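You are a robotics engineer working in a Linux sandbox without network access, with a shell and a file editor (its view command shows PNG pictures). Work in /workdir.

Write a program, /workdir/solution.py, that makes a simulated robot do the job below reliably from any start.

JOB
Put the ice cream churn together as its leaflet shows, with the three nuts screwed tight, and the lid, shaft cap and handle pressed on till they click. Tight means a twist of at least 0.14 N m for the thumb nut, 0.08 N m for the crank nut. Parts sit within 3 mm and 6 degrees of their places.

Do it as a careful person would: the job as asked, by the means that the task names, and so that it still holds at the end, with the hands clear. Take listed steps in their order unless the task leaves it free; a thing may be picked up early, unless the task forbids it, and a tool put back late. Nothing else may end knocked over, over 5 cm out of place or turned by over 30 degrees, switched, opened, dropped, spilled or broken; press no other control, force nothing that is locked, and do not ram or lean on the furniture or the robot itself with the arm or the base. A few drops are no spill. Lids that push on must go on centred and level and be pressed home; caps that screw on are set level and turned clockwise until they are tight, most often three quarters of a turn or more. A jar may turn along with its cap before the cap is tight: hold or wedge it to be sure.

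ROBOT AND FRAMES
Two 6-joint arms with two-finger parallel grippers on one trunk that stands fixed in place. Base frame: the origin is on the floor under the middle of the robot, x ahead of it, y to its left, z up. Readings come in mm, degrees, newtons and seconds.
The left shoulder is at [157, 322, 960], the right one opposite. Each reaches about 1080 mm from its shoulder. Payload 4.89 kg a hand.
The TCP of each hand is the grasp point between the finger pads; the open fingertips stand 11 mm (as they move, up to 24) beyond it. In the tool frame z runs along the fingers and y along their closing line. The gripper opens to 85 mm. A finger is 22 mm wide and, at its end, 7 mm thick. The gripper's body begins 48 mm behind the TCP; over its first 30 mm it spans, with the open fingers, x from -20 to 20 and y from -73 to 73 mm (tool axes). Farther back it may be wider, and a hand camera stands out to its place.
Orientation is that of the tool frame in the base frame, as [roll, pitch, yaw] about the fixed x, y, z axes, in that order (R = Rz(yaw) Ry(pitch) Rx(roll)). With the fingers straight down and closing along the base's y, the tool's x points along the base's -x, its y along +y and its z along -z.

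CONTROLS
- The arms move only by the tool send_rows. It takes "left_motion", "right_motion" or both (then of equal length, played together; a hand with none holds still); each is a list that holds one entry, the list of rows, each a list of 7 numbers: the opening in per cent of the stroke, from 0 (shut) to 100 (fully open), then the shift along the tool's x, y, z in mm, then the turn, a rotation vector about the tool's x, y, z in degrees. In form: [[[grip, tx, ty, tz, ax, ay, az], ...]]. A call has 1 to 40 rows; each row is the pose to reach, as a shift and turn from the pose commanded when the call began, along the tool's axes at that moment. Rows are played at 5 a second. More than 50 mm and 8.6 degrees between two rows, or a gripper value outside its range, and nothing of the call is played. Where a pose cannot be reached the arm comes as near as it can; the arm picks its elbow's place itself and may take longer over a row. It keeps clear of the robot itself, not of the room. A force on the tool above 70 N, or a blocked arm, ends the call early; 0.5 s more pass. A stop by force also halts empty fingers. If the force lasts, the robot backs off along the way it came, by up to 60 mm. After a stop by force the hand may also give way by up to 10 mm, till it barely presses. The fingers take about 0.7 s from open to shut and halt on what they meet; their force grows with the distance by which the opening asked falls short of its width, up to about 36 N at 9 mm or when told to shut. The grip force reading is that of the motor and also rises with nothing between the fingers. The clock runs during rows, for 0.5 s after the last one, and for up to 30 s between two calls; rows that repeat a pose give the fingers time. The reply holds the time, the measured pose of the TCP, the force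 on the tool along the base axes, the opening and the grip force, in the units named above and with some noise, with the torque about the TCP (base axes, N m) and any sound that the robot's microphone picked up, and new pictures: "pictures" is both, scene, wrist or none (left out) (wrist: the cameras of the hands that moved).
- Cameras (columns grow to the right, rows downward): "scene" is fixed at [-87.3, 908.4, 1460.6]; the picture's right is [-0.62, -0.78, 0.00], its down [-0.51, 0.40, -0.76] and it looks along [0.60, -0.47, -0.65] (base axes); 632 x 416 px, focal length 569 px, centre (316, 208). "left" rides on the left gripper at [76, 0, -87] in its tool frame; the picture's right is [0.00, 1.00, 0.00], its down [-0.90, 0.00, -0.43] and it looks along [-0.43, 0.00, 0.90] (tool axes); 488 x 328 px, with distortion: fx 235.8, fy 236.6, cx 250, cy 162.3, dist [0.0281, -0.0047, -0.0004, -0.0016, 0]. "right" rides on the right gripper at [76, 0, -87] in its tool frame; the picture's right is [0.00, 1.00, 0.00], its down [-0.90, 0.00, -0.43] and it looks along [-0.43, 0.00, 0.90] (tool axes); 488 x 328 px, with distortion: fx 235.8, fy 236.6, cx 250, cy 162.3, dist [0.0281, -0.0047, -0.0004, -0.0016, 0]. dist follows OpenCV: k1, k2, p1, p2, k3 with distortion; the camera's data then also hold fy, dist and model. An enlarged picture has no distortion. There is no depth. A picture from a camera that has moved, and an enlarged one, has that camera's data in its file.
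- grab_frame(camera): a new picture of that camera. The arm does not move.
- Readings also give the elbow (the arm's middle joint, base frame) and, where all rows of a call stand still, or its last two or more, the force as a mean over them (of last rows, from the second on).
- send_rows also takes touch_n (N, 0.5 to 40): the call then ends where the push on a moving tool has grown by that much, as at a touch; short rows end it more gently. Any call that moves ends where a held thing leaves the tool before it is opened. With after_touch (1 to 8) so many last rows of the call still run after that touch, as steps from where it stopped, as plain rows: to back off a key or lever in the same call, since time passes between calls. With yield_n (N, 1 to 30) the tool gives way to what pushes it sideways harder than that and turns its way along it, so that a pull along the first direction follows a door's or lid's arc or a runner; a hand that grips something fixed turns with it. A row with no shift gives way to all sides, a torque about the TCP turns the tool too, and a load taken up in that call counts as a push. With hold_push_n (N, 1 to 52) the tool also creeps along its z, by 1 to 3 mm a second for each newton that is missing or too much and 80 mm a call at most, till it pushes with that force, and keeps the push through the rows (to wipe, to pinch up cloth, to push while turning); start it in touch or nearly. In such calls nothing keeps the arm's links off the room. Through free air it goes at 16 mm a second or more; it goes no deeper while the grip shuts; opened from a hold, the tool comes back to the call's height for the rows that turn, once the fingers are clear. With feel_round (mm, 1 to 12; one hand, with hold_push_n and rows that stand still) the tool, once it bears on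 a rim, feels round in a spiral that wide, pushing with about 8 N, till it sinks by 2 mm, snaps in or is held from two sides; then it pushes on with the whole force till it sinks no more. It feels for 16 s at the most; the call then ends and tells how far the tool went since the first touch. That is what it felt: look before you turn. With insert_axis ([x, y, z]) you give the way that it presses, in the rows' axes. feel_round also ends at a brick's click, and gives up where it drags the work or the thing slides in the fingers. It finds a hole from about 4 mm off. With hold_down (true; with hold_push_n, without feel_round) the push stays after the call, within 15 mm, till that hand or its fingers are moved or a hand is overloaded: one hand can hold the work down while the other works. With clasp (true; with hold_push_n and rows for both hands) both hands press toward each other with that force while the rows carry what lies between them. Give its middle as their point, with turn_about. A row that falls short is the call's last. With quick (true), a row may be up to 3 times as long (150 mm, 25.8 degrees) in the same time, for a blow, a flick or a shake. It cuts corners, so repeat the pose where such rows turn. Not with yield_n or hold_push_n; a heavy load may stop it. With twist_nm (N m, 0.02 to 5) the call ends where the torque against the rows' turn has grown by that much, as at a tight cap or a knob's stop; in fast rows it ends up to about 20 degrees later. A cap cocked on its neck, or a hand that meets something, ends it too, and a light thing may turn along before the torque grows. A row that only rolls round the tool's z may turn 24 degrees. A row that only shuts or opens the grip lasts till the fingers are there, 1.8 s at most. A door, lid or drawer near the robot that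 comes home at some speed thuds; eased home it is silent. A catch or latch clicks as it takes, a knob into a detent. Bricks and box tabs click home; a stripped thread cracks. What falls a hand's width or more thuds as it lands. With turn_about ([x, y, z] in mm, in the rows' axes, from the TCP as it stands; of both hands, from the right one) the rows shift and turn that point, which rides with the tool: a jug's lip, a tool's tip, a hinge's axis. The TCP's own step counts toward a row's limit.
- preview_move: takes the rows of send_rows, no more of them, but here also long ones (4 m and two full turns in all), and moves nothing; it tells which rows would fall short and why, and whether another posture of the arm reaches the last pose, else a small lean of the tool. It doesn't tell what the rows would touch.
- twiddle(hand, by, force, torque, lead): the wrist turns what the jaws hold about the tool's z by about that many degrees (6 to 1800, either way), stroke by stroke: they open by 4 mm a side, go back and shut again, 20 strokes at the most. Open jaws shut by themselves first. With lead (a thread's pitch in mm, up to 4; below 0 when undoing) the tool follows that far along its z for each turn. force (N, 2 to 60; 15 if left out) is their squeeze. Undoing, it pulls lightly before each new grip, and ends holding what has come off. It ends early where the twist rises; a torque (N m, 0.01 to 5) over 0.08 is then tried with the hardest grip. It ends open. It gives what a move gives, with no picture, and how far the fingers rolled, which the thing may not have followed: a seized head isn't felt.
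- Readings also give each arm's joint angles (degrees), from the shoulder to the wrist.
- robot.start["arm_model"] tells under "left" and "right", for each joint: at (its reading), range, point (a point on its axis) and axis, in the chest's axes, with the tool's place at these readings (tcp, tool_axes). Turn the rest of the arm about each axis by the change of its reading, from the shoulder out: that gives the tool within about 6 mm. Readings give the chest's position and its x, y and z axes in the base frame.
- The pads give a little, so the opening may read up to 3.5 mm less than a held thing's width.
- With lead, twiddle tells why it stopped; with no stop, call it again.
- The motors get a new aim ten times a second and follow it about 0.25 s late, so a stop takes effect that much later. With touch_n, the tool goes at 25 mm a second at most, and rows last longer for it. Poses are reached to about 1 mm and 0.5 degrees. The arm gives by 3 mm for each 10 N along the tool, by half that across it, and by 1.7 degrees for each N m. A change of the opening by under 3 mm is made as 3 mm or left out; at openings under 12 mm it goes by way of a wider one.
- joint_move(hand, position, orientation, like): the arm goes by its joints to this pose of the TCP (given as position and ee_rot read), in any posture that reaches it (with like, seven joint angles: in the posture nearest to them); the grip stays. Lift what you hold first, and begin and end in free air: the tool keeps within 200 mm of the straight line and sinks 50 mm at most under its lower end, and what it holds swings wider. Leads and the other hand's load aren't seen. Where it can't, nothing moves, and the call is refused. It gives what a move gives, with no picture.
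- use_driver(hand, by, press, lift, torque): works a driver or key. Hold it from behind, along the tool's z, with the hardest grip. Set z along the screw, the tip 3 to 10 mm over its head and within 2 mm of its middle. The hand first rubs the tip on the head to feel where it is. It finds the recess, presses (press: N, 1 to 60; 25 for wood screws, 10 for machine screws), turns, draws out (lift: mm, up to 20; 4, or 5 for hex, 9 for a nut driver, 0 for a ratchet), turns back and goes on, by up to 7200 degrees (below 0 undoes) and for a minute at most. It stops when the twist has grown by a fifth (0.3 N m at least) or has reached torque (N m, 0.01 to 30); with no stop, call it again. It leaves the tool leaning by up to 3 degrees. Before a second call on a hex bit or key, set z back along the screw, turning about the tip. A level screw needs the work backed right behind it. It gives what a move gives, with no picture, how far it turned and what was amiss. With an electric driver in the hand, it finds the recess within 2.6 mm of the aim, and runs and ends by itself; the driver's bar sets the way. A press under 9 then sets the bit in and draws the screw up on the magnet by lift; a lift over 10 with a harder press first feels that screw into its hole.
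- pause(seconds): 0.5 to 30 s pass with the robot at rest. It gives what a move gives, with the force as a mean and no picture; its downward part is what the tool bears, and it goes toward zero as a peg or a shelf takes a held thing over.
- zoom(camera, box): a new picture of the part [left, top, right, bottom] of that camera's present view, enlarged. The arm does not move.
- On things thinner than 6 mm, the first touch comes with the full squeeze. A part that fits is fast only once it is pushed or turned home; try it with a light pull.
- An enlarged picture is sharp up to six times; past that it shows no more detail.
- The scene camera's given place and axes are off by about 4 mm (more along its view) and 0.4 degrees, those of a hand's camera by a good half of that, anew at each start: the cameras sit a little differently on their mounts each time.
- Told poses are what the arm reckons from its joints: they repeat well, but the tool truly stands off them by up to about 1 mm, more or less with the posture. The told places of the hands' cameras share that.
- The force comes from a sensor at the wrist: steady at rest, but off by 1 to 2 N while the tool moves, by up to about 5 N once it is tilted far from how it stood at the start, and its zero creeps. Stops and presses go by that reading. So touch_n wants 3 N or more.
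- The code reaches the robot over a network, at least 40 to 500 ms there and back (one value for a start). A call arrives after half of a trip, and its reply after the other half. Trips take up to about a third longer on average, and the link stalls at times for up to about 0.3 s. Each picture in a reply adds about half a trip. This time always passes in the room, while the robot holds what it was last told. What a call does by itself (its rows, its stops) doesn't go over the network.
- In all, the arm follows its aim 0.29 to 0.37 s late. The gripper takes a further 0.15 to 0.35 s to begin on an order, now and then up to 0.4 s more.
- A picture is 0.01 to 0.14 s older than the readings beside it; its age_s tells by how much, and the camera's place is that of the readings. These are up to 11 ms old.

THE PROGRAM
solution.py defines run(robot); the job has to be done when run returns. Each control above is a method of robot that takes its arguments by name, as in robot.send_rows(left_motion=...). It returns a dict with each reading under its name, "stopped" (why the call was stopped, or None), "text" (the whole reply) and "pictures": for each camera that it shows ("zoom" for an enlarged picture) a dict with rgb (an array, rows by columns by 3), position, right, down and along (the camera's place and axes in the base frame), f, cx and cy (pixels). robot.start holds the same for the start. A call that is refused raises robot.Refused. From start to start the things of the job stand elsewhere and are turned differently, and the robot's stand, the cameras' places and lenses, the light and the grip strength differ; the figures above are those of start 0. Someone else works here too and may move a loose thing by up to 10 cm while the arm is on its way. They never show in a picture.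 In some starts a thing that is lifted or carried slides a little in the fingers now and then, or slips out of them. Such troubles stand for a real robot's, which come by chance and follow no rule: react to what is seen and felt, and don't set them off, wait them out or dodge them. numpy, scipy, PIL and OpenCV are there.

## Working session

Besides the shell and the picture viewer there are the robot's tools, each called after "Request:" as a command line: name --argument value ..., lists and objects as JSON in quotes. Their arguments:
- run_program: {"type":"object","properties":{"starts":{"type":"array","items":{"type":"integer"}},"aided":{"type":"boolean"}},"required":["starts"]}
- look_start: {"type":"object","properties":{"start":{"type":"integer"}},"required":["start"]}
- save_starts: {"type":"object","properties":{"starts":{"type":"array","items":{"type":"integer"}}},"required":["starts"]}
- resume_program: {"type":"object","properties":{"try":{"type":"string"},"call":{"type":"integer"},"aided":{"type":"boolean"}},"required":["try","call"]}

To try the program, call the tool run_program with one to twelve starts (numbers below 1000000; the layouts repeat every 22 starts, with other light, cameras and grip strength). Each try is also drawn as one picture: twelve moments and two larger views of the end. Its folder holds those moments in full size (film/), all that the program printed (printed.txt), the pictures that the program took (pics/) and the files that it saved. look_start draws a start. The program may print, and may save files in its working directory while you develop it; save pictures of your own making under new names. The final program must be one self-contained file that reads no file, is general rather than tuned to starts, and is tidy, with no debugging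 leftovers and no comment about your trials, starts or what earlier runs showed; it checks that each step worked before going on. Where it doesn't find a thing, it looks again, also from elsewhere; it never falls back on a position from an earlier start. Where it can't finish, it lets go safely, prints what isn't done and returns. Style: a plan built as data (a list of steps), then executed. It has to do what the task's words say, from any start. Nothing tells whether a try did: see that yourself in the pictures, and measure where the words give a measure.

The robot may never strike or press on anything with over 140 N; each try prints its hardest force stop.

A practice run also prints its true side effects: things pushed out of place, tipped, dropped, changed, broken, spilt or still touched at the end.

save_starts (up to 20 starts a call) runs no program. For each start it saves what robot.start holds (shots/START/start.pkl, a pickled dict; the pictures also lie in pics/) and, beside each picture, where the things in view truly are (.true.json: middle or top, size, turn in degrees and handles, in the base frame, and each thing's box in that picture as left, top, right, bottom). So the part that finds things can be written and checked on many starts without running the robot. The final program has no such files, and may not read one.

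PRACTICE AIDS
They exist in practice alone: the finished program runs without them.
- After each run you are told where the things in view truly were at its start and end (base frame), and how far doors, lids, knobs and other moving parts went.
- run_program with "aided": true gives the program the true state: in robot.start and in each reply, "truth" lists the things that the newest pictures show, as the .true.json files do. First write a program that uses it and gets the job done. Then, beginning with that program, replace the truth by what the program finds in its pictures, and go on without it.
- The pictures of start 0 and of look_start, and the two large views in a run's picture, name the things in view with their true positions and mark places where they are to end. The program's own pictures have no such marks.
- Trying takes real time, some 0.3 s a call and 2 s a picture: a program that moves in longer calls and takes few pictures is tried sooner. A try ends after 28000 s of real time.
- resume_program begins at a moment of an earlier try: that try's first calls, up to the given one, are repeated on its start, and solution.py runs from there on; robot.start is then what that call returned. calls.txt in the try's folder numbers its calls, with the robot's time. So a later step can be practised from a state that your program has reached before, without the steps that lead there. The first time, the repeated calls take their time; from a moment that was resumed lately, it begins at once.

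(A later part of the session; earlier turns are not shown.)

```bash
cd /workdir; cat dev/find.py dev/parts.py
```

```text
# ---------------------------------------------------------------- finding things

TABLE_Z = 740.0
TABLE = Shape([block(-300, 300, 380, 0, 18)], 180)
TABLE_TOP = Shape([block(-300, 300, 380, 0, 0.1)], 180)
LEAFLET = Shape([block(0, 3, 210, 0, 304), block(-0.5, 0, 200, 10, 99), block(-0.5, 0, 200, 99, 188)], 360)
LEAFLET_ON_TABLE = Pose([90, 0, 0], turn("y", 30))
STAND = Shape([block(0, 200, 214, 0, 2)], 360)  # the plate behind the leaflet's foot


def plain_view(picture, mount=None):
    """A View of any picture, with the lens's distortion taken out."""
    if "dist" in picture:
        lens = np.array([[picture["f"], 0, picture["cx"] - 0.5], [0, picture["fy"], picture["cy"] - 0.5], [0, 0, 1]])
        ideal = lens.copy()
        ideal[1, 1] = picture["f"]
        picture = dict(picture, rgb=cv2.undistort(np.asarray(picture["rgb"]), lens, np.array(picture["dist"]), None, ideal))
    return View(picture, mount)


def hues(tone):
    """Green over red, blue over green and brightness, all as logarithms."""
    return tone[..., 1] - tone[..., 0], tone[..., 2] - tone[..., 1], tone.mean(-1)


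def find_table(views):
    """The table top's pose: its middle, with x pointing away from the robot."""
    step = 8.0
    x, y = np.meshgrid(np.arange(-200, 1700, step), np.arange(-1200, 1500, step), indexing="ij")
    grid = np.stack([x, y, np.full_like(x, TABLE_Z)], -1)
    votes = np.zeros(x.shape, np.float32)
    for view in views:
        pixels = view.project(grid)
        green, blue, light = hues(view.sample(view.tone, pixels))
        top = (green > 0.03) & (green - blue > 0.07) & (green < 0.42) & (blue < 0.09) & (light > 4.4)
        wood = (green < -0.17) & (blue < -0.2) & (light > 4.0)
        votes += view.within(pixels) * (top - 0.7 * wood)
    best = (-np.inf, None)
    middle = ((votes.shape[1] - 1) / 2, (votes.shape[0] - 1) / 2)
    for yaw in np.arange(-90, 90, 1.5):
        spin = cv2.getRotationMatrix2D(middle, -yaw, 1.0)
        sums = cv2.boxFilter(cv2.warpAffine(votes, spin, votes.shape[::-1]), -1, (95, 75))
        if sums.max() > best[0]:
            row, column = np.unravel_index(sums.argmax(), sums.shape)
            column, row = cv2.invertAffineTransform(spin) @ [column, row, 1]
            best = (sums.max(), upright([x[0, 0] + row * step, y[0, 0] + column * step, TABLE_Z], yaw))
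    return best[1]


def table_hue(views, table):
    """The hues of the bare table top."""
    front = table(np.array([[(x, y, 0.0) for x in range(-280, 60, 12)] for y in range(-360, 361, 12)]))
    found = [np.stack(hues(view.sample(view.tone, pixels)), -1)[view.within(pixels)]
             for view in views for pixels in [view.project(front)]]
    return np.median(np.vstack(found), 0)


def likeness(view, tint, hue):
    """For each pixel, from 0 to 1, how well it has this tint against the table's hue."""
    if tint not in view.maps:
        green, blue, _ = hues(view.tone)
        green, blue, strength = green - hue[0], blue - hue[1], np.hypot(*tint)
        share = (green * tint[0] + blue * tint[1]) / strength ** 2
        aside = (green * tint[1] - blue * tint[0]) / strength
        near = np.exp(-0.5 * (aside / (0.03 + 0.12 * strength * np.abs(share))) ** 2)
        view.maps[tint] = (np.interp(share, (0.3, 0.65, 1.7, 2.4), (0, 1, 1, 0)) * near).astype(np.float32)
    return view.maps[tint]


def hidden_by(view, things):
    """A mask of the pixels that the things or the view's blockers cover."""
    mask = np.zeros((view.height, view.width), np.uint8)
    for shape, pose in (*view.blockers, *things):
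        mask |= view.cover(shape, pose)
    return cv2.dilate(mask, np.ones((5, 5), np.uint8))


def hidden_from(eye, point, things):
    return any(shape.hides(pose.inv()(point[None]), pose.inv()(eye))[0] for shape, pose in things)


def best_views(views, point, others, count):
    """The views that show the point, the sharpest first, from different places where there is a choice."""
    ranked = []
    for view in views:
        if view.within(view.project(point), 12) and not hidden_from(view.camera.p, point, (*view.blockers, *others)):
            ranked.append((view.scale(point) * (1.5 - 0.5 * view.within(view.project(point), 50)), view))
    ranked = [view for _, view in sorted(ranked, key=lambda pair: pair[0])]
    twins = [sum(np.linalg.norm(view.camera.p - other.camera.p) < 20 for other in ranked[:k])
             for k, view in enumerate(ranked)]
    return [ranked[k] for k in np.argsort(twins, kind="stable")[:count]]


def colour_match(part, pose, views, hue, others):
    """How well the part's tint fills its outline in the views and stays inside it, from 0 to 1."""
    inner, outer, shades = [], [], []
    for view in views:
        cover, free = view.cover(part.shape, pose), hidden_by(view, others) == 0
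        band = 2 * int(np.clip(5 / view.scale(pose.p), 3, 20)) + 1
        inside = (cover > 0) & free
        around = (cv2.dilate(cover, np.ones((band, band), np.uint8)) > cv2.dilate(cover, np.ones((3, 3)))) & free
        if inside.sum() > 20 and around.sum() > 20:
            like, light = likeness(view, part.tint, hue), view.tone.mean(-1)
            inner.append(like[inside].mean())
            outer.append(like[around].mean())
            shades.append(light[inside].mean() - np.median(light[around]))
    if not inner:
        return 0.0
    fitting = part.shade[0] < np.mean(shades) < part.shade[1]
    return float(np.clip(1.5 * (np.mean(inner) - np.mean(outer)), 0, 1)) * (1.0 if fitting else 0.5)


def candidates(part, rest, views, table, hue, others, count):
    """Places on the table where the views show a spot of the part's tint."""
    corners, step = rest(part.shape.corners), 3.0
    extent = np.ptp(corners, axis=0)
    x, y = np.meshgrid(np.arange(-305, 305, step), np.arange(-385, 385, step), indexing="ij")
    grid = table(np.stack([x, y, np.full_like(x, min(corners[:, 2].min() + 0.5 * extent[2], corners[:, 2].mean()))], -1))
    votes, seen = np.zeros(x.shape, np.float32), np.full(x.shape, 0.7, np.float32)
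    for view in views:
        top = cv2.erode(view.cover(TABLE_TOP, table), np.ones((5, 5), np.uint8))
        pixels, free = view.project(grid), (top > hidden_by(view, others)).astype(np.float32)
        usable = view.within(pixels) * view.sample(free, pixels)
        votes += usable * view.sample(likeness(view, part.tint, hue), pixels)
        seen += usable
    blur = 0.3 * np.sqrt(extent[0] * extent[1]) / step
    votes = cv2.GaussianBlur(votes / seen, (0, 0), blur) - 0.8 * cv2.GaussianBlur(votes / seen, (0, 0), 3 * blur)
    places, least = [], max(0.04, 0.25 * votes.max())
    while len(places) < count and votes.max() > least:
        peak = np.unravel_index(votes.argmax(), votes.shape)
        places.append(table([x[peak], y[peak], 0]))
        votes[np.hypot(x - x[peak], y - y[peak]) < 8 + 0.5 * extent[:2].max()] = 0
    return places


def outlines(part, views, table, others, count):
    """Places on the table where the views show the edges of a round part that stands upright."""
    found = []
    for place in (table([x, y, 0]) for x in range(-260, 261, 65) for y in range(-330, 331, 66)):
        seen = best_views(views, place + UP * part.shape.height, others, 2)
        found += [search(part.shape, [upright(place)], seen, disc_of(48, 4), 6)] if seen else []
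    return [pose.p for pose, _ in sorted(found, key=lambda pair: -pair[1])[:count]]


def places_of(part, rest, views, table, hue, others, count):
    """Where the part may rest so. The canister mirrors the table, and upright it shows little of its own tint."""
    if part.kind == "canister" and rest is part.rests[0]:
        return outlines(part, views, table, others, count)
    return candidates(part, rest, views, table, hue, others, count)


def confidence(part, pose, quality, views, hue, others):
    """From 0 to 1, how well edges and tint agree with a pose; the canister's edges may speak alone."""
    return max(np.sqrt(quality * colour_match(part, pose, views, hue, others)), (quality - 0.1) * (part.kind == "canister"))


def turns_of(part, rest, step):
    """The yaws to try for a part that rests this way, so that its far end moves by about step mm."""
    period = part.shape.period if abs(rest.R[2, 2]) > 0.999 else 360
    reach = np.linalg.norm(rest(part.shape.corners)[:, :2], axis=1).max()
    return np.linspace(0, period, max(1, int(np.radians(period) * reach / step + 0.5)), endpoint=False)


def examine(part, rest, place, views, hue, others, riders=(), shape=None):
    """The part's best pose near a place on the table, and a score from 0 to 1. riders: things in the part's frame."""
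    shape = shape or part.shape
    views = best_views(views, place + UP * rest(shape.centre)[2], others, 3)
    if not views:
        return None, 0.0
    step = float(np.clip(shape.size / 14, 2, 5))
    poses = [upright(place, yaw) @ rest for yaw in turns_of(part, rest, 2 * step)]
    pose, _ = search(shape, poses, views[:2], disc_of(6 + min(0.6 * shape.size, 36), step), 1.5 * step)
    others = others + [(rider, pose @ seat) for rider, seat in riders]
    pose, quality = fit(shape, pose, views, (9, 9, 2, 0.01, 0.01, 9 if len(poses) > 1 else 0.01), others, (5, 3))
    return pose, confidence(part, pose, quality, views, hue, others)


def find_part(part, shape, views, table, hue, others, riders):
    """The likeliest pose in the views of a part in its usual rest, and its score. riders: what is mounted on it."""
    best, seats = (None, 0.0), [(rider, part.pose.inv() @ rider.pose) for rider in riders]
    beacons = [(rider, seat) for rider, seat in seats if rider.kind in ("lid", "bridge")]
    riders = [(rider.shape, seat) for rider, seat in seats if rider.kind != "bridge"]
    for beacon, seat in (*beacons, (part, part.rests[0])):
        for place in places_of(beacon, seat, views, table, hue, others, 6 if beacon is part else 1):
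            best = max(best, examine(part, part.rests[0], place, views, hue, others, riders, shape), key=lambda found: found[1])
            if best[1] > 0.8:
                return best
    return best


def guesses(part, views, table, hue, others):
    """Poses of the part on the table, resting in any of its ways, the likeliest first."""
    found = [examine(part, rest, place, views, hue, others)
             for rest in part.rests for place in places_of(part, rest, views, table, hue, others, 4)]
    return [pose for pose, score in sorted(found, key=lambda pair: -pair[1]) if score > 0.3]


def perches(part, tub, views, hue, others, count):
    """Points in and on the tub where the views show the part's tint."""
    step, alike = 4.0, [(shape, pose) for shape, pose in others if shape is part.shape]
    grid = tub(np.stack(np.meshgrid(*[np.arange(-110, 111, step)] * 2, np.arange(14, 220, step)), -1))
    rows, votes, seen = grid.reshape(len(grid), -1, 3), 0.0, 0.7
    for view in views:
        pixels, free = view.project(rows), 1 - hidden_by(view, alike).astype(np.float32)
        usable = view.within(pixels) * view.sample(free, pixels)
        votes, seen = votes + usable * view.sample(likeness(view, part.tint, hue), pixels), seen + usable
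    votes, points = gaussian_filter((votes / seen).reshape(grid.shape[:3]), 0.4 * part.shape.size / step), []
    while len(points) < count and votes.max() > 0.03:
        points.append(grid[np.unravel_index(votes.argmax(), votes.shape)])
        votes[np.linalg.norm(grid - points[-1], axis=-1) < 8 + part.shape.size] = 0
    return points


def all_attitudes(shape, step):
    """Axes for the shape in every direction, about step degrees apart."""
    spins = np.arange(0, shape.period, step * shape.size / np.linalg.norm(shape.corners[:, :2], axis=1).max())
    return [turn("z", yaw) @ turn("y", tilt) @ turn("z", spin) for tilt in np.linspace(0, 180, int(180 / step) + 1)
            for yaw in np.linspace(0, 360, int(360 * np.sin(np.radians(tilt)) / step) + 1, endpoint=False)
            for spin in (spins if len(spins) else [0])]


def attitude(part, middle, views, hue, others):
    """The pose of a part that lies anyhow with its middle near a point, from close views; and its score."""
    shape, best = part.shape, (None, 0.0)
    step = float(np.clip(shape.size / 12, 1.5, 5))
    disc = disc_of(4 + 0.25 * shape.size, step)
    lying = [upright([*middle[:2], TABLE_Z], yaw) @ rest for rest in part.rests for yaw in turns_of(part, rest, 1.5 * step)
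             if abs(TABLE_Z + rest(shape.centre)[2] - middle[2]) < 6 + 0.5 * shape.size]
    leaning = (Pose(middle - R @ shape.centre, R) for R in all_attitudes(shape, 18))
    for poses, shifts in ((lying, disc), (leaning, np.vstack([disc + UP * step * k for k in range(-3, 4)]))):
        found = sorted((search(shape, [pose], views, shifts, 1.5 * step) for pose in poses), key=lambda pair: -pair[1])
        for pose, _ in found[:12]:
            pose, quality = fit(shape, pose, views, (6, 6, 6, 8, 8, 8), others, (12, 8, 5, 3, 2))
            score = quality * (0.7 + 0.3 * colour_match(part, pose, views, hue, others))
            note("   attitude", quality, score, pose(shape.centre), pose.tilt)  #DBG
            if pose(shape.corners)[:, 2].min() > TABLE_Z - 3:
                best = max(best, (pose, score), key=lambda pair: pair[1])
        if best[1] > 0.65:
            break
    return best


def find_leaflet(views, table):
    poses = [table @ upright([0, 0, 0], yaw) @ LEAFLET_ON_TABLE for yaw in np.arange(-3, 3.1, 0.75)]
    shifts = np.array([(x, y, 0.0) for x in range(-45, 46, 3) for y in range(-90, 91, 3)]) @ table.R.T
    pose, _ = search(LEAFLET, poses, views, shifts, 4)
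    return fit(LEAFLET, pose, views, (9, 9, 0.1, 0.01, 0.01, 2))


# ---------------------------------------------------------------- the parts

def tub_shape():
    posts = [solid for x in (-76, 76)
             for solid in lathe((88, 7.9), (138, 7.9), (138, 3.9), (158.5, 3.9), (160, 2.9), at=(x, 0))]
    lugs = [block(60, 84, 9, 72.5, 88, yaw) for yaw in (0, 180)]
    return Shape([Solid(0, 99.8, 57.6, 62.8), Solid(12, 99.8, 50.8, 54.8, hollow=True), Solid(12, 21.5, 42.2),
                  Solid(12, 21.5, 38.5, hollow=True), *posts, *lugs], 180)


def dasher_shape():
    bars = ((26.1, 31.7, 0, 88), (4, 26.1, 1, 8), (4, 26.1, 40.6, 48), (4, 26.1, 80.6, 88))
    return Shape([Solid(0, 132, 5.05), Solid(132, 147.6, 8.6, outline=hexagon()),
                  Solid(147.6, 149.2, 8.6, 6.2, outline=hexagon()),
                  *[block(x0, x1, 2.05, z0, z1, yaw) for yaw in (0, 120, 240) for x0, x1, z0, z1 in bars]], 120)


def bridge_shape():
    holes = [Solid(0, 9.4, r, at=(x, 0), hollow=True) for x, r in ((-76, 4.5), (0, 5.5), (76, 4.5))]
    pin = lathe((9.4, 4.45), (50.1, 4.45), (50.1, 2.75), (58.1, 2.75), (59.5, 1.9), at=(35, 0))
    return Shape([block(-89, 89, 17.05, 0, 9.4), *holes, *pin], 360)


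def small_gear_shape():
    return Shape([Solid(0, 9.9, 1, outline=cogs(10, [(9.55, 2.25), (12.65, 1.55), (14.7, 0.7)])),
                  Solid(9.9, 25.9, 9.45), Solid(25.9, 38.3, 15, outline=hexagon()),
                  Solid(38.3, 39.9, 15, 12.45, outline=hexagon()), Solid(0, 39.9, 4.75, hollow=True)], 180)


def crank_shape():
    return Shape([Solid(0, 13.9, 14), block(11.5, 60, 6.9, 0, 8), Solid(0, 13.9, 15.6, outline=hexagon(30), hollow=True),
                  *lathe((0, 9.9), (8.7, 9.9), (8.7, 4), (25.9, 4), (26.8, 3), at=(66, 0))], 360)


SHAPES = {
    "tub": tub_shape(),
    "canister": Shape([Solid(0, 107.8, 35.9), Solid(4, 107.8, 32.9, hollow=True)]),
    "dasher": dasher_shape(),
    "lid": Shape([*lathe((0, 39.85), (10.6, 39.85), (10.6, 12.9), (22.7, 12.9)), Solid(0, 22.7, 5.6, hollow=True)]),
    "bridge": bridge_shape(),
    "thumb nut": Shape([Solid(0, 13.8, 10.27), Solid(0, 13.8, 4.35, hollow=True)]),
    "large gear": Shape([Solid(0, 9.9, 1, outline=cogs(18, [(19.6, 2.25), (22.45, 1.65), (24.7, 0.7)])),
                         Solid(0, 9.9, 9, outline=hexagon(30), hollow=True)], 60),
    "shaft cap": Shape(lathe((0, 9.96), (10.6, 9.96), (13.75, 7.03))),
    "small gear": small_gear_shape(),
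    "crank": crank_shape(),
    "crank nut": Shape(lathe((0, 10.93), (10.9, 10.93), (15.9, 5.92))),
    "handle": Shape([*lathe((0, 9.95), (19.9, 13), (29.9, 13), (36.8, 7.92)), Solid(0, 18, 4.2, hollow=True)]),
}

BRIDGED_TUB = Shape([*SHAPES["tub"].solids, block(-89, 89, 17.05, 138, 147.4)], 180)

# Tint against the table's (see hues), and the range of brightness against the surroundings.
STEEL = (-0.11, -0.01)
LOOKS = {
    "tub": ((-0.44, -0.26), (-3, 1)), "bridge": ((-1.0, -0.01), (-3, 1)), "lid": ((0.33, 0.5), (-3, 1)),
    "large gear": ((-0.29, -0.7), (-1, 1)), "small gear": ((0.49, -0.4), (-3, 1)), "handle": ((-0.35, -0.31), (-1, 1)),
    "thumb nut": ((-0.27, -0.46), (-3, 1)), "canister": (STEEL, (-3, 1)), "dasher": (STEEL, (-0.5, 2)),
    "shaft cap": ((-0.09, 0.035), (-3, -0.3)), "crank": (STEEL, (-0.6, 2)), "crank nut": (STEEL, (-0.35, 2)),
}

# The ways that a part can rest on the table, the usual one first, as (tilt, turn about its own axis).
RESTS = {
    "tub": [(0, 0)], "canister": [(0, 0), (90, 0), (180, 0)], "dasher": [(0, 0), (90, 180)],
    "lid": [(0, 0), (180, 0)], "bridge": [(0, 0), (90, 90), (90, -90), (107, 90), (107, -90)],
    "thumb nut": [(0, 0), (90, 0)], "large gear": [(0, 0), (90, 10)], "shaft cap": [(0, 0), (90, 0), (180, 0)],
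    "small gear": [(0, 0), (102, 18), (102, 90), (180, 0)], "crank": [(0, 0), (169, 0), (98, 90), (98, -90)],
    "crank nut": [(0, 0), (90, 0), (180, 0), (135, 0)], "handle": [(81.3, 0), (0, 0), (180, 0)],
}


ALL_ROUND = tuple(range(0, 360, 15))


class Grip(NamedTuple):
    """Where the fingers close on a part."""
    height: float  # of the middle of the contact, over the part's foot
    depth: float  # how far the fingertips pass that middle
    width: float
    lines: tuple = ALL_ROUND  # the bearings of the closing line in the part's frame
    along: float = 0.0  # from the part's axis, along its x
    aside: float = 0.0  # from the part's axis, along the closing line
    shy: float = 0.0  # across the closing line, away from the part's x


# The first grip of a part serves to mount it, the others to move it or to set it upright.
GRIPS = {
    "tub": [Grip(92, 8, 8, (60, 90, 120, 240, 270, 300), aside=58.5), *[Grip(108, 5, 15.8, (90, 270), x) for x in (-76, 76)]],
    "canister": [Grip(99, 9, 71.8), Grip(54, 9, 71.8), Grip(9, 9, 71.8)],
    "dasher": [Grip(122, 10, 10), Grip(108, 6, 10)],
    "lid": [Grip(18, 5.5, 25.8), Grip(5.3, 4, 79.7)],
    "bridge": [Grip(6, 4, 34, (90, 270)), Grip(36, 5, 8.9, along=35)],
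    "thumb nut": [Grip(10, 3.5, 20.5), Grip(7, 5, 20.5)],
    "large gear": [Grip(6, 4, 48.7, tuple(range(10, 360, 20)))],
    "shaft cap": [Grip(7, 4.5, 19.9)],
    "small gear": [Grip(32, 5, 15, tuple(range(30, 360, 60))), Grip(22, 5, 18.9)],
    "crank": [Grip(8, 5.5, 26, (60, 120, 240, 300), shy=5), Grip(4.4, 3, 13.8, (90, 270), 32), Grip(20, 4, 8, along=66)],
    "crank nut": [Grip(7, 4, 21.9)],
    "handle": [Grip(25, 8, 26)],
}


class Part:
    """One thing of the kit: its model and what is known of its place."""

    def __init__(self, name):
        self.name, self.kind = name, name.replace("first ", "").replace("second ", "")
        self.shape, self.grips, (self.tint, self.shade) = SHAPES[self.kind], GRIPS[self.kind], LOOKS[self.kind]
        self.grip = self.grips[0]
        self.rests = [self.resting(turn("y", tilt) @ turn("z", spin)) for tilt, spin in RESTS[self.kind]]
        self.pose, self.mounted = None, False
        self.astray = True  # whether it has to be looked for

    def resting(self, R):
        """The pose with these axes that stands on the origin, centred."""
        corners = self.shape.corners @ R.T
        middle = (corners.min(0) + corners.max(0)) / 2
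        return Pose([-middle[0], -middle[1], -corners[:, 2].min()], R)

    @property
    def middle(self):
        return self.pose(self.shape.centre)
```

```bash
cd /workdir; cat dev/vis.py
```

```text
"""Assembles the ice cream churn: finds each part with the hand camera, takes it, seats it and checks it."""
from functools import cached_property, partial
from typing import NamedTuple

import cv2
import numpy as np
from scipy.ndimage import gaussian_filter
from scipy.spatial.transform import Rotation

UP = np.array([0.0, 0.0, 1.0])


def turn(axis, degrees):
    return Rotation.from_euler(axis, degrees, degrees=True).as_matrix()


def rotvec(matrix):
    return Rotation.from_matrix(matrix).as_rotvec(degrees=True)


def from_rotvec(degrees):
    return Rotation.from_rotvec(degrees, degrees=True).as_matrix()


def heading(degrees):
    return np.array([np.cos(np.radians(degrees)), np.sin(np.radians(degrees)), 0.0])


def bearing(vector):
    return float(np.degrees(np.arctan2(vector[1], vector[0])))


def wrap(degrees, period=360.0):
    return (degrees + period / 2) % period - period / 2


def unit(vector):
    return vector / np.maximum(np.linalg.norm(vector, axis=-1, keepdims=True), 1e-9)


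class Pose:
    """A rigid placement: position p (mm) and axes R."""

    def __init__(self, p=(0, 0, 0), R=None):
        self.p = np.array(p, float)
        self.R = np.eye(3) if R is None else np.array(R, float)

    def __matmul__(self, other):
        return Pose(self.p + self.R @ other.p, self.R @ other.R)

    def __call__(self, points):
        return np.asarray(points, float) @ self.R.T + self.p

    def inv(self):
        return Pose(-self.R.T @ self.p, self.R.T)

    def shifted(self, shift):
        return Pose(self.p + shift, self.R)

    @property
    def yaw(self):
        return bearing(self.R[:, 0])

    @property
    def tilt(self):
        return float(np.degrees(np.arccos(np.clip(self.R[2, 2], -1, 1))))


def upright(p, yaw=0.0):
    return Pose(p, turn("z", yaw))


def swung(pose, centre, degrees):
    """The pose turned about the vertical through centre."""
    return upright(centre, degrees) @ Pose(-np.asarray(centre)) @ pose


def blend(a, b, share):
    return Pose(a.p + (b.p - a.p) * share, from_rotvec(rotvec(b.R @ a.R.T) * share) @ a.R)


def apart(a, b):
    """The distance in mm and the angle in degrees between two poses."""
    return np.linalg.norm(a.p - b.p), np.linalg.norm(rotvec(a.R @ b.R.T))


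def level(vector):
    return np.array([vector[0], vector[1], 0.0])


def first_or_best(options, merit, enough):
    """The first option whose merit is enough, or else the best one; and its merit."""
    best = (None, -np.inf)
    for option in options:
        best = max(best, (option, merit(option)), key=lambda pair: pair[1])
        if best[1] >= enough:
            break
    return best


def ball(centre, radius):
    return np.asarray(centre) + radius * np.vstack([np.eye(3), -np.eye(3)])


# ---------------------------------------------------------------- shapes

class Solid:
    """A cone frustum (outline None) or tapered prism along z; a hole if hollow."""

    def __init__(self, z0, z1, r0, r1=None, outline=None, at=(0, 0), hollow=False):
        self.z0, self.z1, self.r0, self.r1 = z0, z1, r0, r0 if r1 is None else r1
        self.at, self.hollow, self.outline = np.array(at, float), hollow, outline
        self.reach = max(self.r0, self.r1)
        if outline is not None:
            angles = np.arctan2(outline[:, 1], outline[:, 0])
            self.outline, self.angles = outline[np.argsort(angles)], np.sort(angles)
            sides = np.roll(self.outline, -1, 0) - self.outline
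            self.normals = unit(np.c_[sides[:, 1], -sides[:, 0]])
            self.offsets = (self.normals * self.outline).sum(1)
            self.reach *= np.linalg.norm(outline, axis=1).max()

    def holds(self, points, margin):
        """Which points lie deeper than margin inside."""
        x, y, z = points[:, 0] - self.at[0], points[:, 1] - self.at[1], points[:, 2]
        reach = self.reach - margin
        inside = (z > self.z0 + margin) & (z < self.z1 - margin) & (x * x + y * y < reach * reach)
        near = np.flatnonzero(inside)
        x, y = x[near], y[near]
        size = self.r0 + (self.r1 - self.r0) * (z[near] - self.z0) / (self.z1 - self.z0)
        if self.outline is None:
            inside[near] = np.hypot(x, y) < size - margin
        else:
            side = np.searchsorted(self.angles, np.arctan2(y, x)) - 1
            out = self.normals[side, 0] * x + self.normals[side, 1] * y
            inside[near] = out < self.offsets[side] * size - margin
        return inside

    def corners(self):
        """Points whose convex hull is close to the solid's."""
        ring = self.outline if self.outline is not None else np.array([heading(a)[:2] for a in range(0, 360, 20)])
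        return np.vstack([np.c_[self.at + ring * r, np.full(len(ring), z)]
                          for z, r in ((self.z0, self.r0), (self.z1, self.r1))])

    def edges(self, eye, pitch):
        """Points and tangents on the edges and on the outline as seen from eye."""
        centre = np.append(self.at, 0.0)
        lines, points, tangents = [], [], []
        if self.outline is None:
            for z, r in ((self.z0, self.r0), (self.z1, self.r1)):
                a = np.linspace(0, 2 * np.pi, max(12, int(2 * np.pi * r / pitch)), endpoint=False)
                points.append(centre + np.c_[r * np.cos(a), r * np.sin(a), np.full(len(a), z)])
                tangents.append(np.c_[-np.sin(a), np.cos(a), np.zeros(len(a))])
            to_eye = eye - centre
            slope = (self.r1 - self.r0) / (self.z1 - self.z0)
            cosine = (self.r0 + slope * (to_eye[2] - self.z0)) / max(np.hypot(*to_eye[:2]), 1e-6)
            if abs(cosine) < 0.98 and not self.hollow:
                for sign in (-1, 1):
                    out = heading(bearing(to_eye) + sign * np.degrees(np.arccos(cosine)))
                    lines.append((out * self.r0 + UP * self.z0, out * self.r1 + UP * self.z1))
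        else:
            low, high = (np.c_[self.outline * r, np.full(len(self.outline), z)]
                         for z, r in ((self.z0, self.r0), (self.z1, self.r1)))
            lines = [*zip(low, np.roll(low, -1, 0)), *zip(high, np.roll(high, -1, 0)), *zip(low, high)]
        for a, b in lines:
            length = np.linalg.norm(b - a)
            count = int(length / pitch + 0.5)
            if count:
                points.append(centre + a + np.outer((np.arange(count) + 0.5) / count, b - a))
                tangents.append(np.tile((b - a) / length, (count, 1)))
        return points, tangents


def hexagon(phase=0.0):
    """Corners of a hexagon that is 1 across its flats."""
    return np.array([heading(phase + 60 * k)[:2] for k in range(6)]) / np.sqrt(3)


def block(x0, x1, half_y, z0, z1, yaw=0.0):
    half_x, spin = (x1 - x0) / 2, turn("z", yaw)[:2, :2]
    corners = np.array([[1, 1], [-1, 1], [-1, -1], [1, -1]]) * [half_x, half_y]
    return Solid(z0, z1, 1.0, outline=corners @ spin.T, at=spin @ [x0 + half_x, 0])


def cogs(count, flank):
    """Outline of a gear from its tooth flank, given as (radius, half width) pairs."""
    tooth = np.array([(r, -w) for r, w in flank] + [(r, w) for r, w in flank[::-1]])
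    return np.vstack([tooth @ turn("z", 360 * k / count)[:2, :2].T for k in range(count)])


def lathe(*profile, at=(0, 0)):
    """Frusta through the (height, radius) pairs."""
    return [Solid(z0, z1, r0, r1, at=at) for (z0, r0), (z1, r1) in zip(profile, profile[1:]) if z1 > z0]


class Shape:
    """Solids and holes, applied in their order. period is the turn about z that repeats it."""

    def __init__(self, solids, period=0.0):
        self.solids, self.period = solids, period
        self.hulls = [solid.corners() for solid in solids if not solid.hollow]
        self.corners = np.vstack(self.hulls)
        self.height = self.corners[:, 2].max()
        self.centre = (self.corners.min(0) + self.corners.max(0)) / 2 * [period == 360, period == 360, 1]
        self.size = np.linalg.norm(self.corners - self.centre, axis=1).max()

    def holds(self, points, margin=0.15):
        inside = np.zeros(len(points), bool)
        for solid in self.solids:
            if solid.hollow:
                inside &= ~solid.holds(points, -margin)
            else:
                inside |= solid.holds(points, margin) | (
                    solid.holds(points + UP * 2 * margin, margin) & self.under(solid, points, margin))
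        return inside

    @cached_property
    def bulk(self):
        """Evenly spread points of its material."""
        pitch = self.size / 25
        axes = [np.arange(low + pitch / 2, high, pitch) for low, high in zip(self.corners.min(0), self.corners.max(0))]
        grid = np.stack(np.meshgrid(*axes), -1).reshape(-1, 3)
        return grid[self.holds(grid)]

    @cached_property
    def balls(self):
        """Balls without size that stand for it in checks for room."""
        points = np.vstack([self.corners[::len(self.corners) // 150 + 1], self.bulk[::len(self.bulk) // 80 + 1]])
        return np.c_[points, np.zeros(len(points))]

    def under(self, solid, points, margin):
        return points[:, 2] > solid.z0 - margin * (1 if solid.z0 > 0 else -1)

    def hides(self, points, eye):
        """Which points this shape covers from eye (all in the shape's frame)."""
        rays = unit(eye - points)
        middle = ((self.centre - points) * rays).sum(1)
        miss = ((self.centre - points) ** 2).sum(1) - middle ** 2
        half = np.sqrt(np.maximum(self.size ** 2 - miss, 0))
        near, far = np.maximum(middle - half, 0.5), middle + half
        hidden = np.zeros(len(points), bool)
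        crossing = np.flatnonzero(far > near)
        if len(crossing):
            steps = np.linspace(0, 1, 60) ** 1.3
            reach = near[crossing, None] + (far - near)[crossing, None] * steps
            probes = points[crossing, None] + rays[crossing, None] * reach[..., None]
            hidden[crossing] = self.holds(probes.reshape(-1, 3)).reshape(reach.shape).any(1)
        return hidden

    def edges(self, eye, pitch):
        found = [solid.edges(eye, pitch) for solid in self.solids]
        points = np.vstack([p for part, _ in found for p in part])
        tangents = np.vstack([t for _, part in found for t in part])
        _, keep = np.unique(np.round(points * 4), axis=0, return_index=True)
        points, tangents = points[keep], tangents[keep]
        seen = self.holds(points, -0.3) & ~self.hides(points, eye)
        return points[seen], tangents[seen]


# ---------------------------------------------------------------- pictures

class View:
    """A picture without distortion and the camera that took it."""

    def __init__(self, picture, mount=None):
        self.rgb = np.asarray(picture["rgb"])
        self.f, self.centre = picture["f"], np.array([picture["cx"], picture["cy"]]) - 0.5
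        axes = np.array([picture["right"], picture["down"], picture["along"]]).T
        self.told = Pose(picture["position"], Rotation.from_matrix(axes).as_matrix())
        self.camera = self.told @ (mount or Pose())
        self.height, self.width = self.rgb.shape[:2]
        self.tone = np.log(cv2.GaussianBlur(self.rgb.astype(np.float32), (0, 0), 0.9) + 14)
        self.blockers = []
        self.maps = {}

    def project(self, points):
        local = (points - self.camera.p) @ self.camera.R
        return self.centre + self.f * local[..., :2] / np.maximum(local[..., 2:], 1.0)

    def ray(self, pixels):
        flat = (np.asarray(pixels, float) - self.centre) / self.f
        return unit(np.concatenate([flat, np.ones_like(flat[..., :1])], -1) @ self.camera.R.T)

    def scale(self, point):
        """mm per pixel at a point."""
        return max((point - self.camera.p) @ self.camera.R[:, 2], 1.0) / self.f

    def within(self, pixels, border=2):
        return ((pixels >= border) & (pixels <= np.array([self.width, self.height]) - 1 - border)).all(-1)

    def sample(self, image, pixels):
        pixels = pixels.astype(np.float32)
        return cv2.remap(image, pixels[..., 0], pixels[..., 1], cv2.INTER_LINEAR, borderMode=cv2.BORDER_REPLICATE)

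    def outline(self, shape, pose, spacing, others=()):
        """The shape's edge points in sight (base frame), their pixels and their pixel normals."""
        eye = self.camera.p
        points, tangents = shape.edges(pose.inv()(eye), spacing * self.scale(pose(shape.centre)))
        points, tangents = pose(points), tangents @ pose.R.T
        pixels = self.project(points)
        along = self.project(points + tangents * 0.1) - pixels
        keep = self.within(pixels) & (np.linalg.norm(along, axis=1) * self.scale(pose.p) > 0.03)
        for other, place in (*self.blockers, *others):
            back = place.inv()
            keep[keep] = ~other.hides(back(points[keep]), back(eye))
        along = unit(along[keep])
        return points[keep], pixels[keep], np.c_[-along[:, 1], along[:, 0]]

    def cover(self, shape, pose):
        """A mask of the pixels that the shape covers."""
        mask = np.zeros((self.height, self.width), np.uint8)
        for hull in shape.hulls:
            pixels = np.clip(self.project(pose(hull)), -2000, 2000)
            cv2.fillConvexPoly(mask, cv2.convexHull(np.rint(pixels * 8).astype(np.int32)), 1, shift=3)
        return mask

    def edge_offsets(self, pixels, normals, span):
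        """For each point the offset along its normal of the likeliest edge, and that edge's strength."""
        steps = np.arange(-span - 2, span + 3.0)
        line = pixels[:, None] + normals[:, None] * steps[None, :, None]
        beside = normals[:, None, ::-1] * [1.5, -1.5]
        tone = sum(self.sample(self.tone, line + k * beside) for k in (-1, 0, 1)) / 3
        slope = np.linalg.norm(tone[:, 2:] - tone[:, :-2], axis=2)
        before, here, after = slope[:, :-2], slope[:, 1:-1], slope[:, 2:]
        peaks = np.where((here >= before) & (here > after), here / (here + EDGE), 0)
        best = np.argmax(peaks * np.exp(-(steps[2:-2] / span) ** 2), axis=1)
        rows = np.arange(len(best))
        a, b, c = before[rows, best], here[rows, best], after[rows, best]
        offsets = steps[2:-2][best] + np.clip(0.5 * (a - c) / np.minimum(a - 2 * b + c, -1e-6), -1, 1)
        return offsets, np.clip(2.5 * peaks[rows, best] - 0.6, 0, 1)

    def edge_maps(self, blur):
        """Edge strength for 8 directions of the normal, spread by blur pixels."""
        if blur not in self.maps:
            gx, gy = (cv2.Sobel(self.tone, cv2.CV_32F, *order, scale=0.25) for order in ((1, 0), (0, 1)))
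            xx, xy, yy = (gx * gx).sum(2), (gx * gy).sum(2), (gy * gy).sum(2)
            full = np.sqrt(xx + yy) + 1e-6
            crisp = np.maximum(full - 0.8 * cv2.GaussianBlur(full, (0, 0), 3), 0)
            strength = np.clip(2.5 * crisp / (crisp + 0.5 * EDGE) - 0.6, 0, 1)
            disc = cv2.getStructuringElement(cv2.MORPH_ELLIPSE, (2 * blur + 1, 2 * blur + 1))
            maps = []
            for angle in np.arange(8) * np.pi / 8:
                c, s = np.cos(angle), np.sin(angle)
                share = (xx * c * c + 2 * xy * c * s + yy * s * s) / full ** 2
                wide = cv2.dilate((strength * share ** 4).astype(np.float32), disc)
                maps.append(cv2.GaussianBlur(wide, (0, 0), 0.5 * blur + 0.3))
            maps = np.array(maps)
            self.maps[blur] = maps - 0.5 * maps.mean(0)
        return self.maps[blur]

    def edge_match(self, pixels, normals, blur):
        """How strong an edge with the given normal lies within blur of each pixel."""
        bins = np.round(np.arctan2(normals[:, 1], normals[:, 0]) * 8 / np.pi).astype(int) % 8
        spots = np.clip(np.rint(pixels).astype(int), 0, [self.width - 1, self.height - 1])
        return self.edge_maps(blur)[bins, spots[..., 1], spots[..., 0]]


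EDGE = 0.12


def edge_terms(view, shape, pose, outline, span):
    """Weighted normal equations of one view: rows for the shape's pose and for the camera's."""
    points = pose(outline[0])
    pixels, normals = view.project(points), outline[1]
    offsets, strength = view.edge_offsets(pixels, normals, span)
    local = (points - view.camera.p) @ view.camera.R
    slope = np.c_[normals, -(normals * local[:, :2]).sum(1) / local[:, 2]] * view.f / local[:, 2:]
    world = slope @ view.camera.R.T
    by_pose = np.c_[world, np.radians(np.cross(points - pose.p, world))]
    by_camera = -np.c_[slope, np.radians(np.cross(local, slope))]
    weights = strength / (1 + (offsets / (0.3 * span + 0.2)) ** 2) ** 2
    return by_pose, by_camera, offsets, weights, strength


def local_outline(view, shape, pose, others=(), spacing=5):
    points, _, normals = view.outline(shape, pose, spacing, others)
    return pose.inv()(points), normals


def nudged(pose, step):
    return Pose(pose.p + step[:3], from_rotvec(step[3:]) @ pose.R)


def fit(shape, pose, views, spread, others=(), spans=(6, 4, 2), axes=np.eye(3), prior=None):
    """Draw the shape onto the edges in the views. spread: how far it may go (3 mm, 3 degrees) along axes.

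    Returns the pose and the share of its edges that the pictures confirm."""
    prior = prior or pose
    both = np.kron(np.eye(2), axes)
    stiffness = both @ np.diag(1 / np.square(np.array(spread, float))) @ both.T
    quality = 0.0
    for span in spans:
        outlines = [(view, local_outline(view, shape, pose, others)) for view in views]
        outlines = [(view, outline) for view, outline in outlines if len(outline[0]) > 8]
        if not outlines:
            return pose, 0.0
        for _ in range(4):
            hessian = stiffness.copy()
            gradient = stiffness @ np.r_[prior.p - pose.p, rotvec(prior.R @ pose.R.T)]
            matches = []
            for view, outline in outlines:
                rows, _, offsets, weights, strength = edge_terms(view, shape, pose, outline, span)
                hessian += (rows.T * weights) @ rows * 0.25
                gradient += (rows.T * weights) @ offsets * 0.25
                matches.append(strength * (np.abs(offsets) < 1.3))
            pose = nudged(pose, np.linalg.solve(hessian, gradient))
            quality = float(np.concatenate(matches).mean())
    return pose, quality


def search(shape, poses, views, shifts, step, others=()):
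    """The best of the poses under any of the shifts, by how many edges it meets."""
    best = (-1.0, poses[0])
    for pose in poses:
        total, count = np.zeros(len(shifts)), 0
        for view in views:
            scale = view.scale(pose(shape.centre))
            blur = int(np.clip(round(0.5 * step / scale), 1, 6))
            points, _, normals = view.outline(shape, pose, max(3, shape.size / scale / 12), others)
            if len(points) < 6:
                continue
            total += view.edge_match(view.project(points[None] + shifts[:, None]), normals, blur).sum(1)
            count += len(points)
        if count and total.max() / count > best[0]:
            best = (total.max() / count, pose.shifted(shifts[np.argmax(total)]))
    return best[1], best[0]


def best_turn(shape, pose, views, limit, others=()):
    """The pose turned about its own axis, by up to limit degrees, so that the edges that show the turn are met best."""
    def score(angle):
        turned, total, count = pose @ Pose(R=turn("z", angle)), 0.0, 20
        for view in views:
            points, pixels, normals = view.outline(shape, turned, 4, others)
            motion = view.project(points + 0.01 * np.cross(turned.R[:, 2], points - turned.p)) - pixels
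            telling = np.abs((unit(motion) * normals).sum(1)) > 0.4
            total += view.edge_match(pixels[telling], normals[telling], 2).sum()
            count += telling.sum()
        return total / count
    step = min(2.5, np.degrees(1.4 / np.linalg.norm(shape.corners[:, :2], axis=1).max()))
    return pose @ Pose(R=turn("z", max(sorted(np.arange(-(limit // step), limit // step + 1) * step, key=abs), key=score)))


def disc_of(radius, step, axes=np.eye(3)):
    line = np.arange(-int(radius / step), int(radius / step) + 1) * step
    grid = np.array([(x, y) for x in line for y in line if np.hypot(x, y) <= radius])
    return grid @ axes[:, :2].T


def calibrate(shape, pose, views):
    """How the camera sits on its mount, from views of one upright thing. Returns the mount and the thing's pose."""
    mount, start, shifts = Pose(), pose, []
    for view in views:
        view.camera = view.told
        seen, _ = search(shape, [pose], [view], disc_of(10, 1), 1.5)
        shifts.append(pose.p - fit(shape, seen, [view], (5, 5, 3, 0.01, 0.01, 3))[0].p)
    shifts = np.array(shifts)
    stiffness = 1 / np.square(np.r_[2.5, 2.5, 2.5, 0.3, 0.3, 0.3, 9, 9, 0.1, 0.01, 0.01, 5, np.full(shifts.size, 0.15)])
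    for span in (4, 4, 3, 3, 2, 2):
        hessian = np.diag(stiffness)
        gradient = -stiffness * np.r_[mount.p, rotvec(mount.R), pose.p - start.p, rotvec(pose.R @ start.R.T), shifts.ravel()]
        for k, view in enumerate(views):
            view.camera = (view.told @ mount).shifted(shifts[k])
            by_pose, by_camera, offsets, weights, _ = edge_terms(view, shape, pose, local_outline(view, shape, pose), span)
            rows, own = np.c_[by_camera, by_pose, -by_pose[:, :3]], np.r_[0:12, 12 + 3 * k:15 + 3 * k]
            hessian[np.ix_(own, own)] += (rows.T * weights) @ rows * 0.25
            gradient[own] += (rows.T * weights) @ offsets * 0.25
        step = np.linalg.solve(hessian, gradient)
        mount, pose = mount @ Pose(step[:3], from_rotvec(step[3:6])), nudged(pose, step[6:12])
        shifts = shifts + step[12:].reshape(-1, 3)
    for view in views:
        view.camera = view.told @ mount
    return mount, pose, float(np.abs(shifts).max())
```

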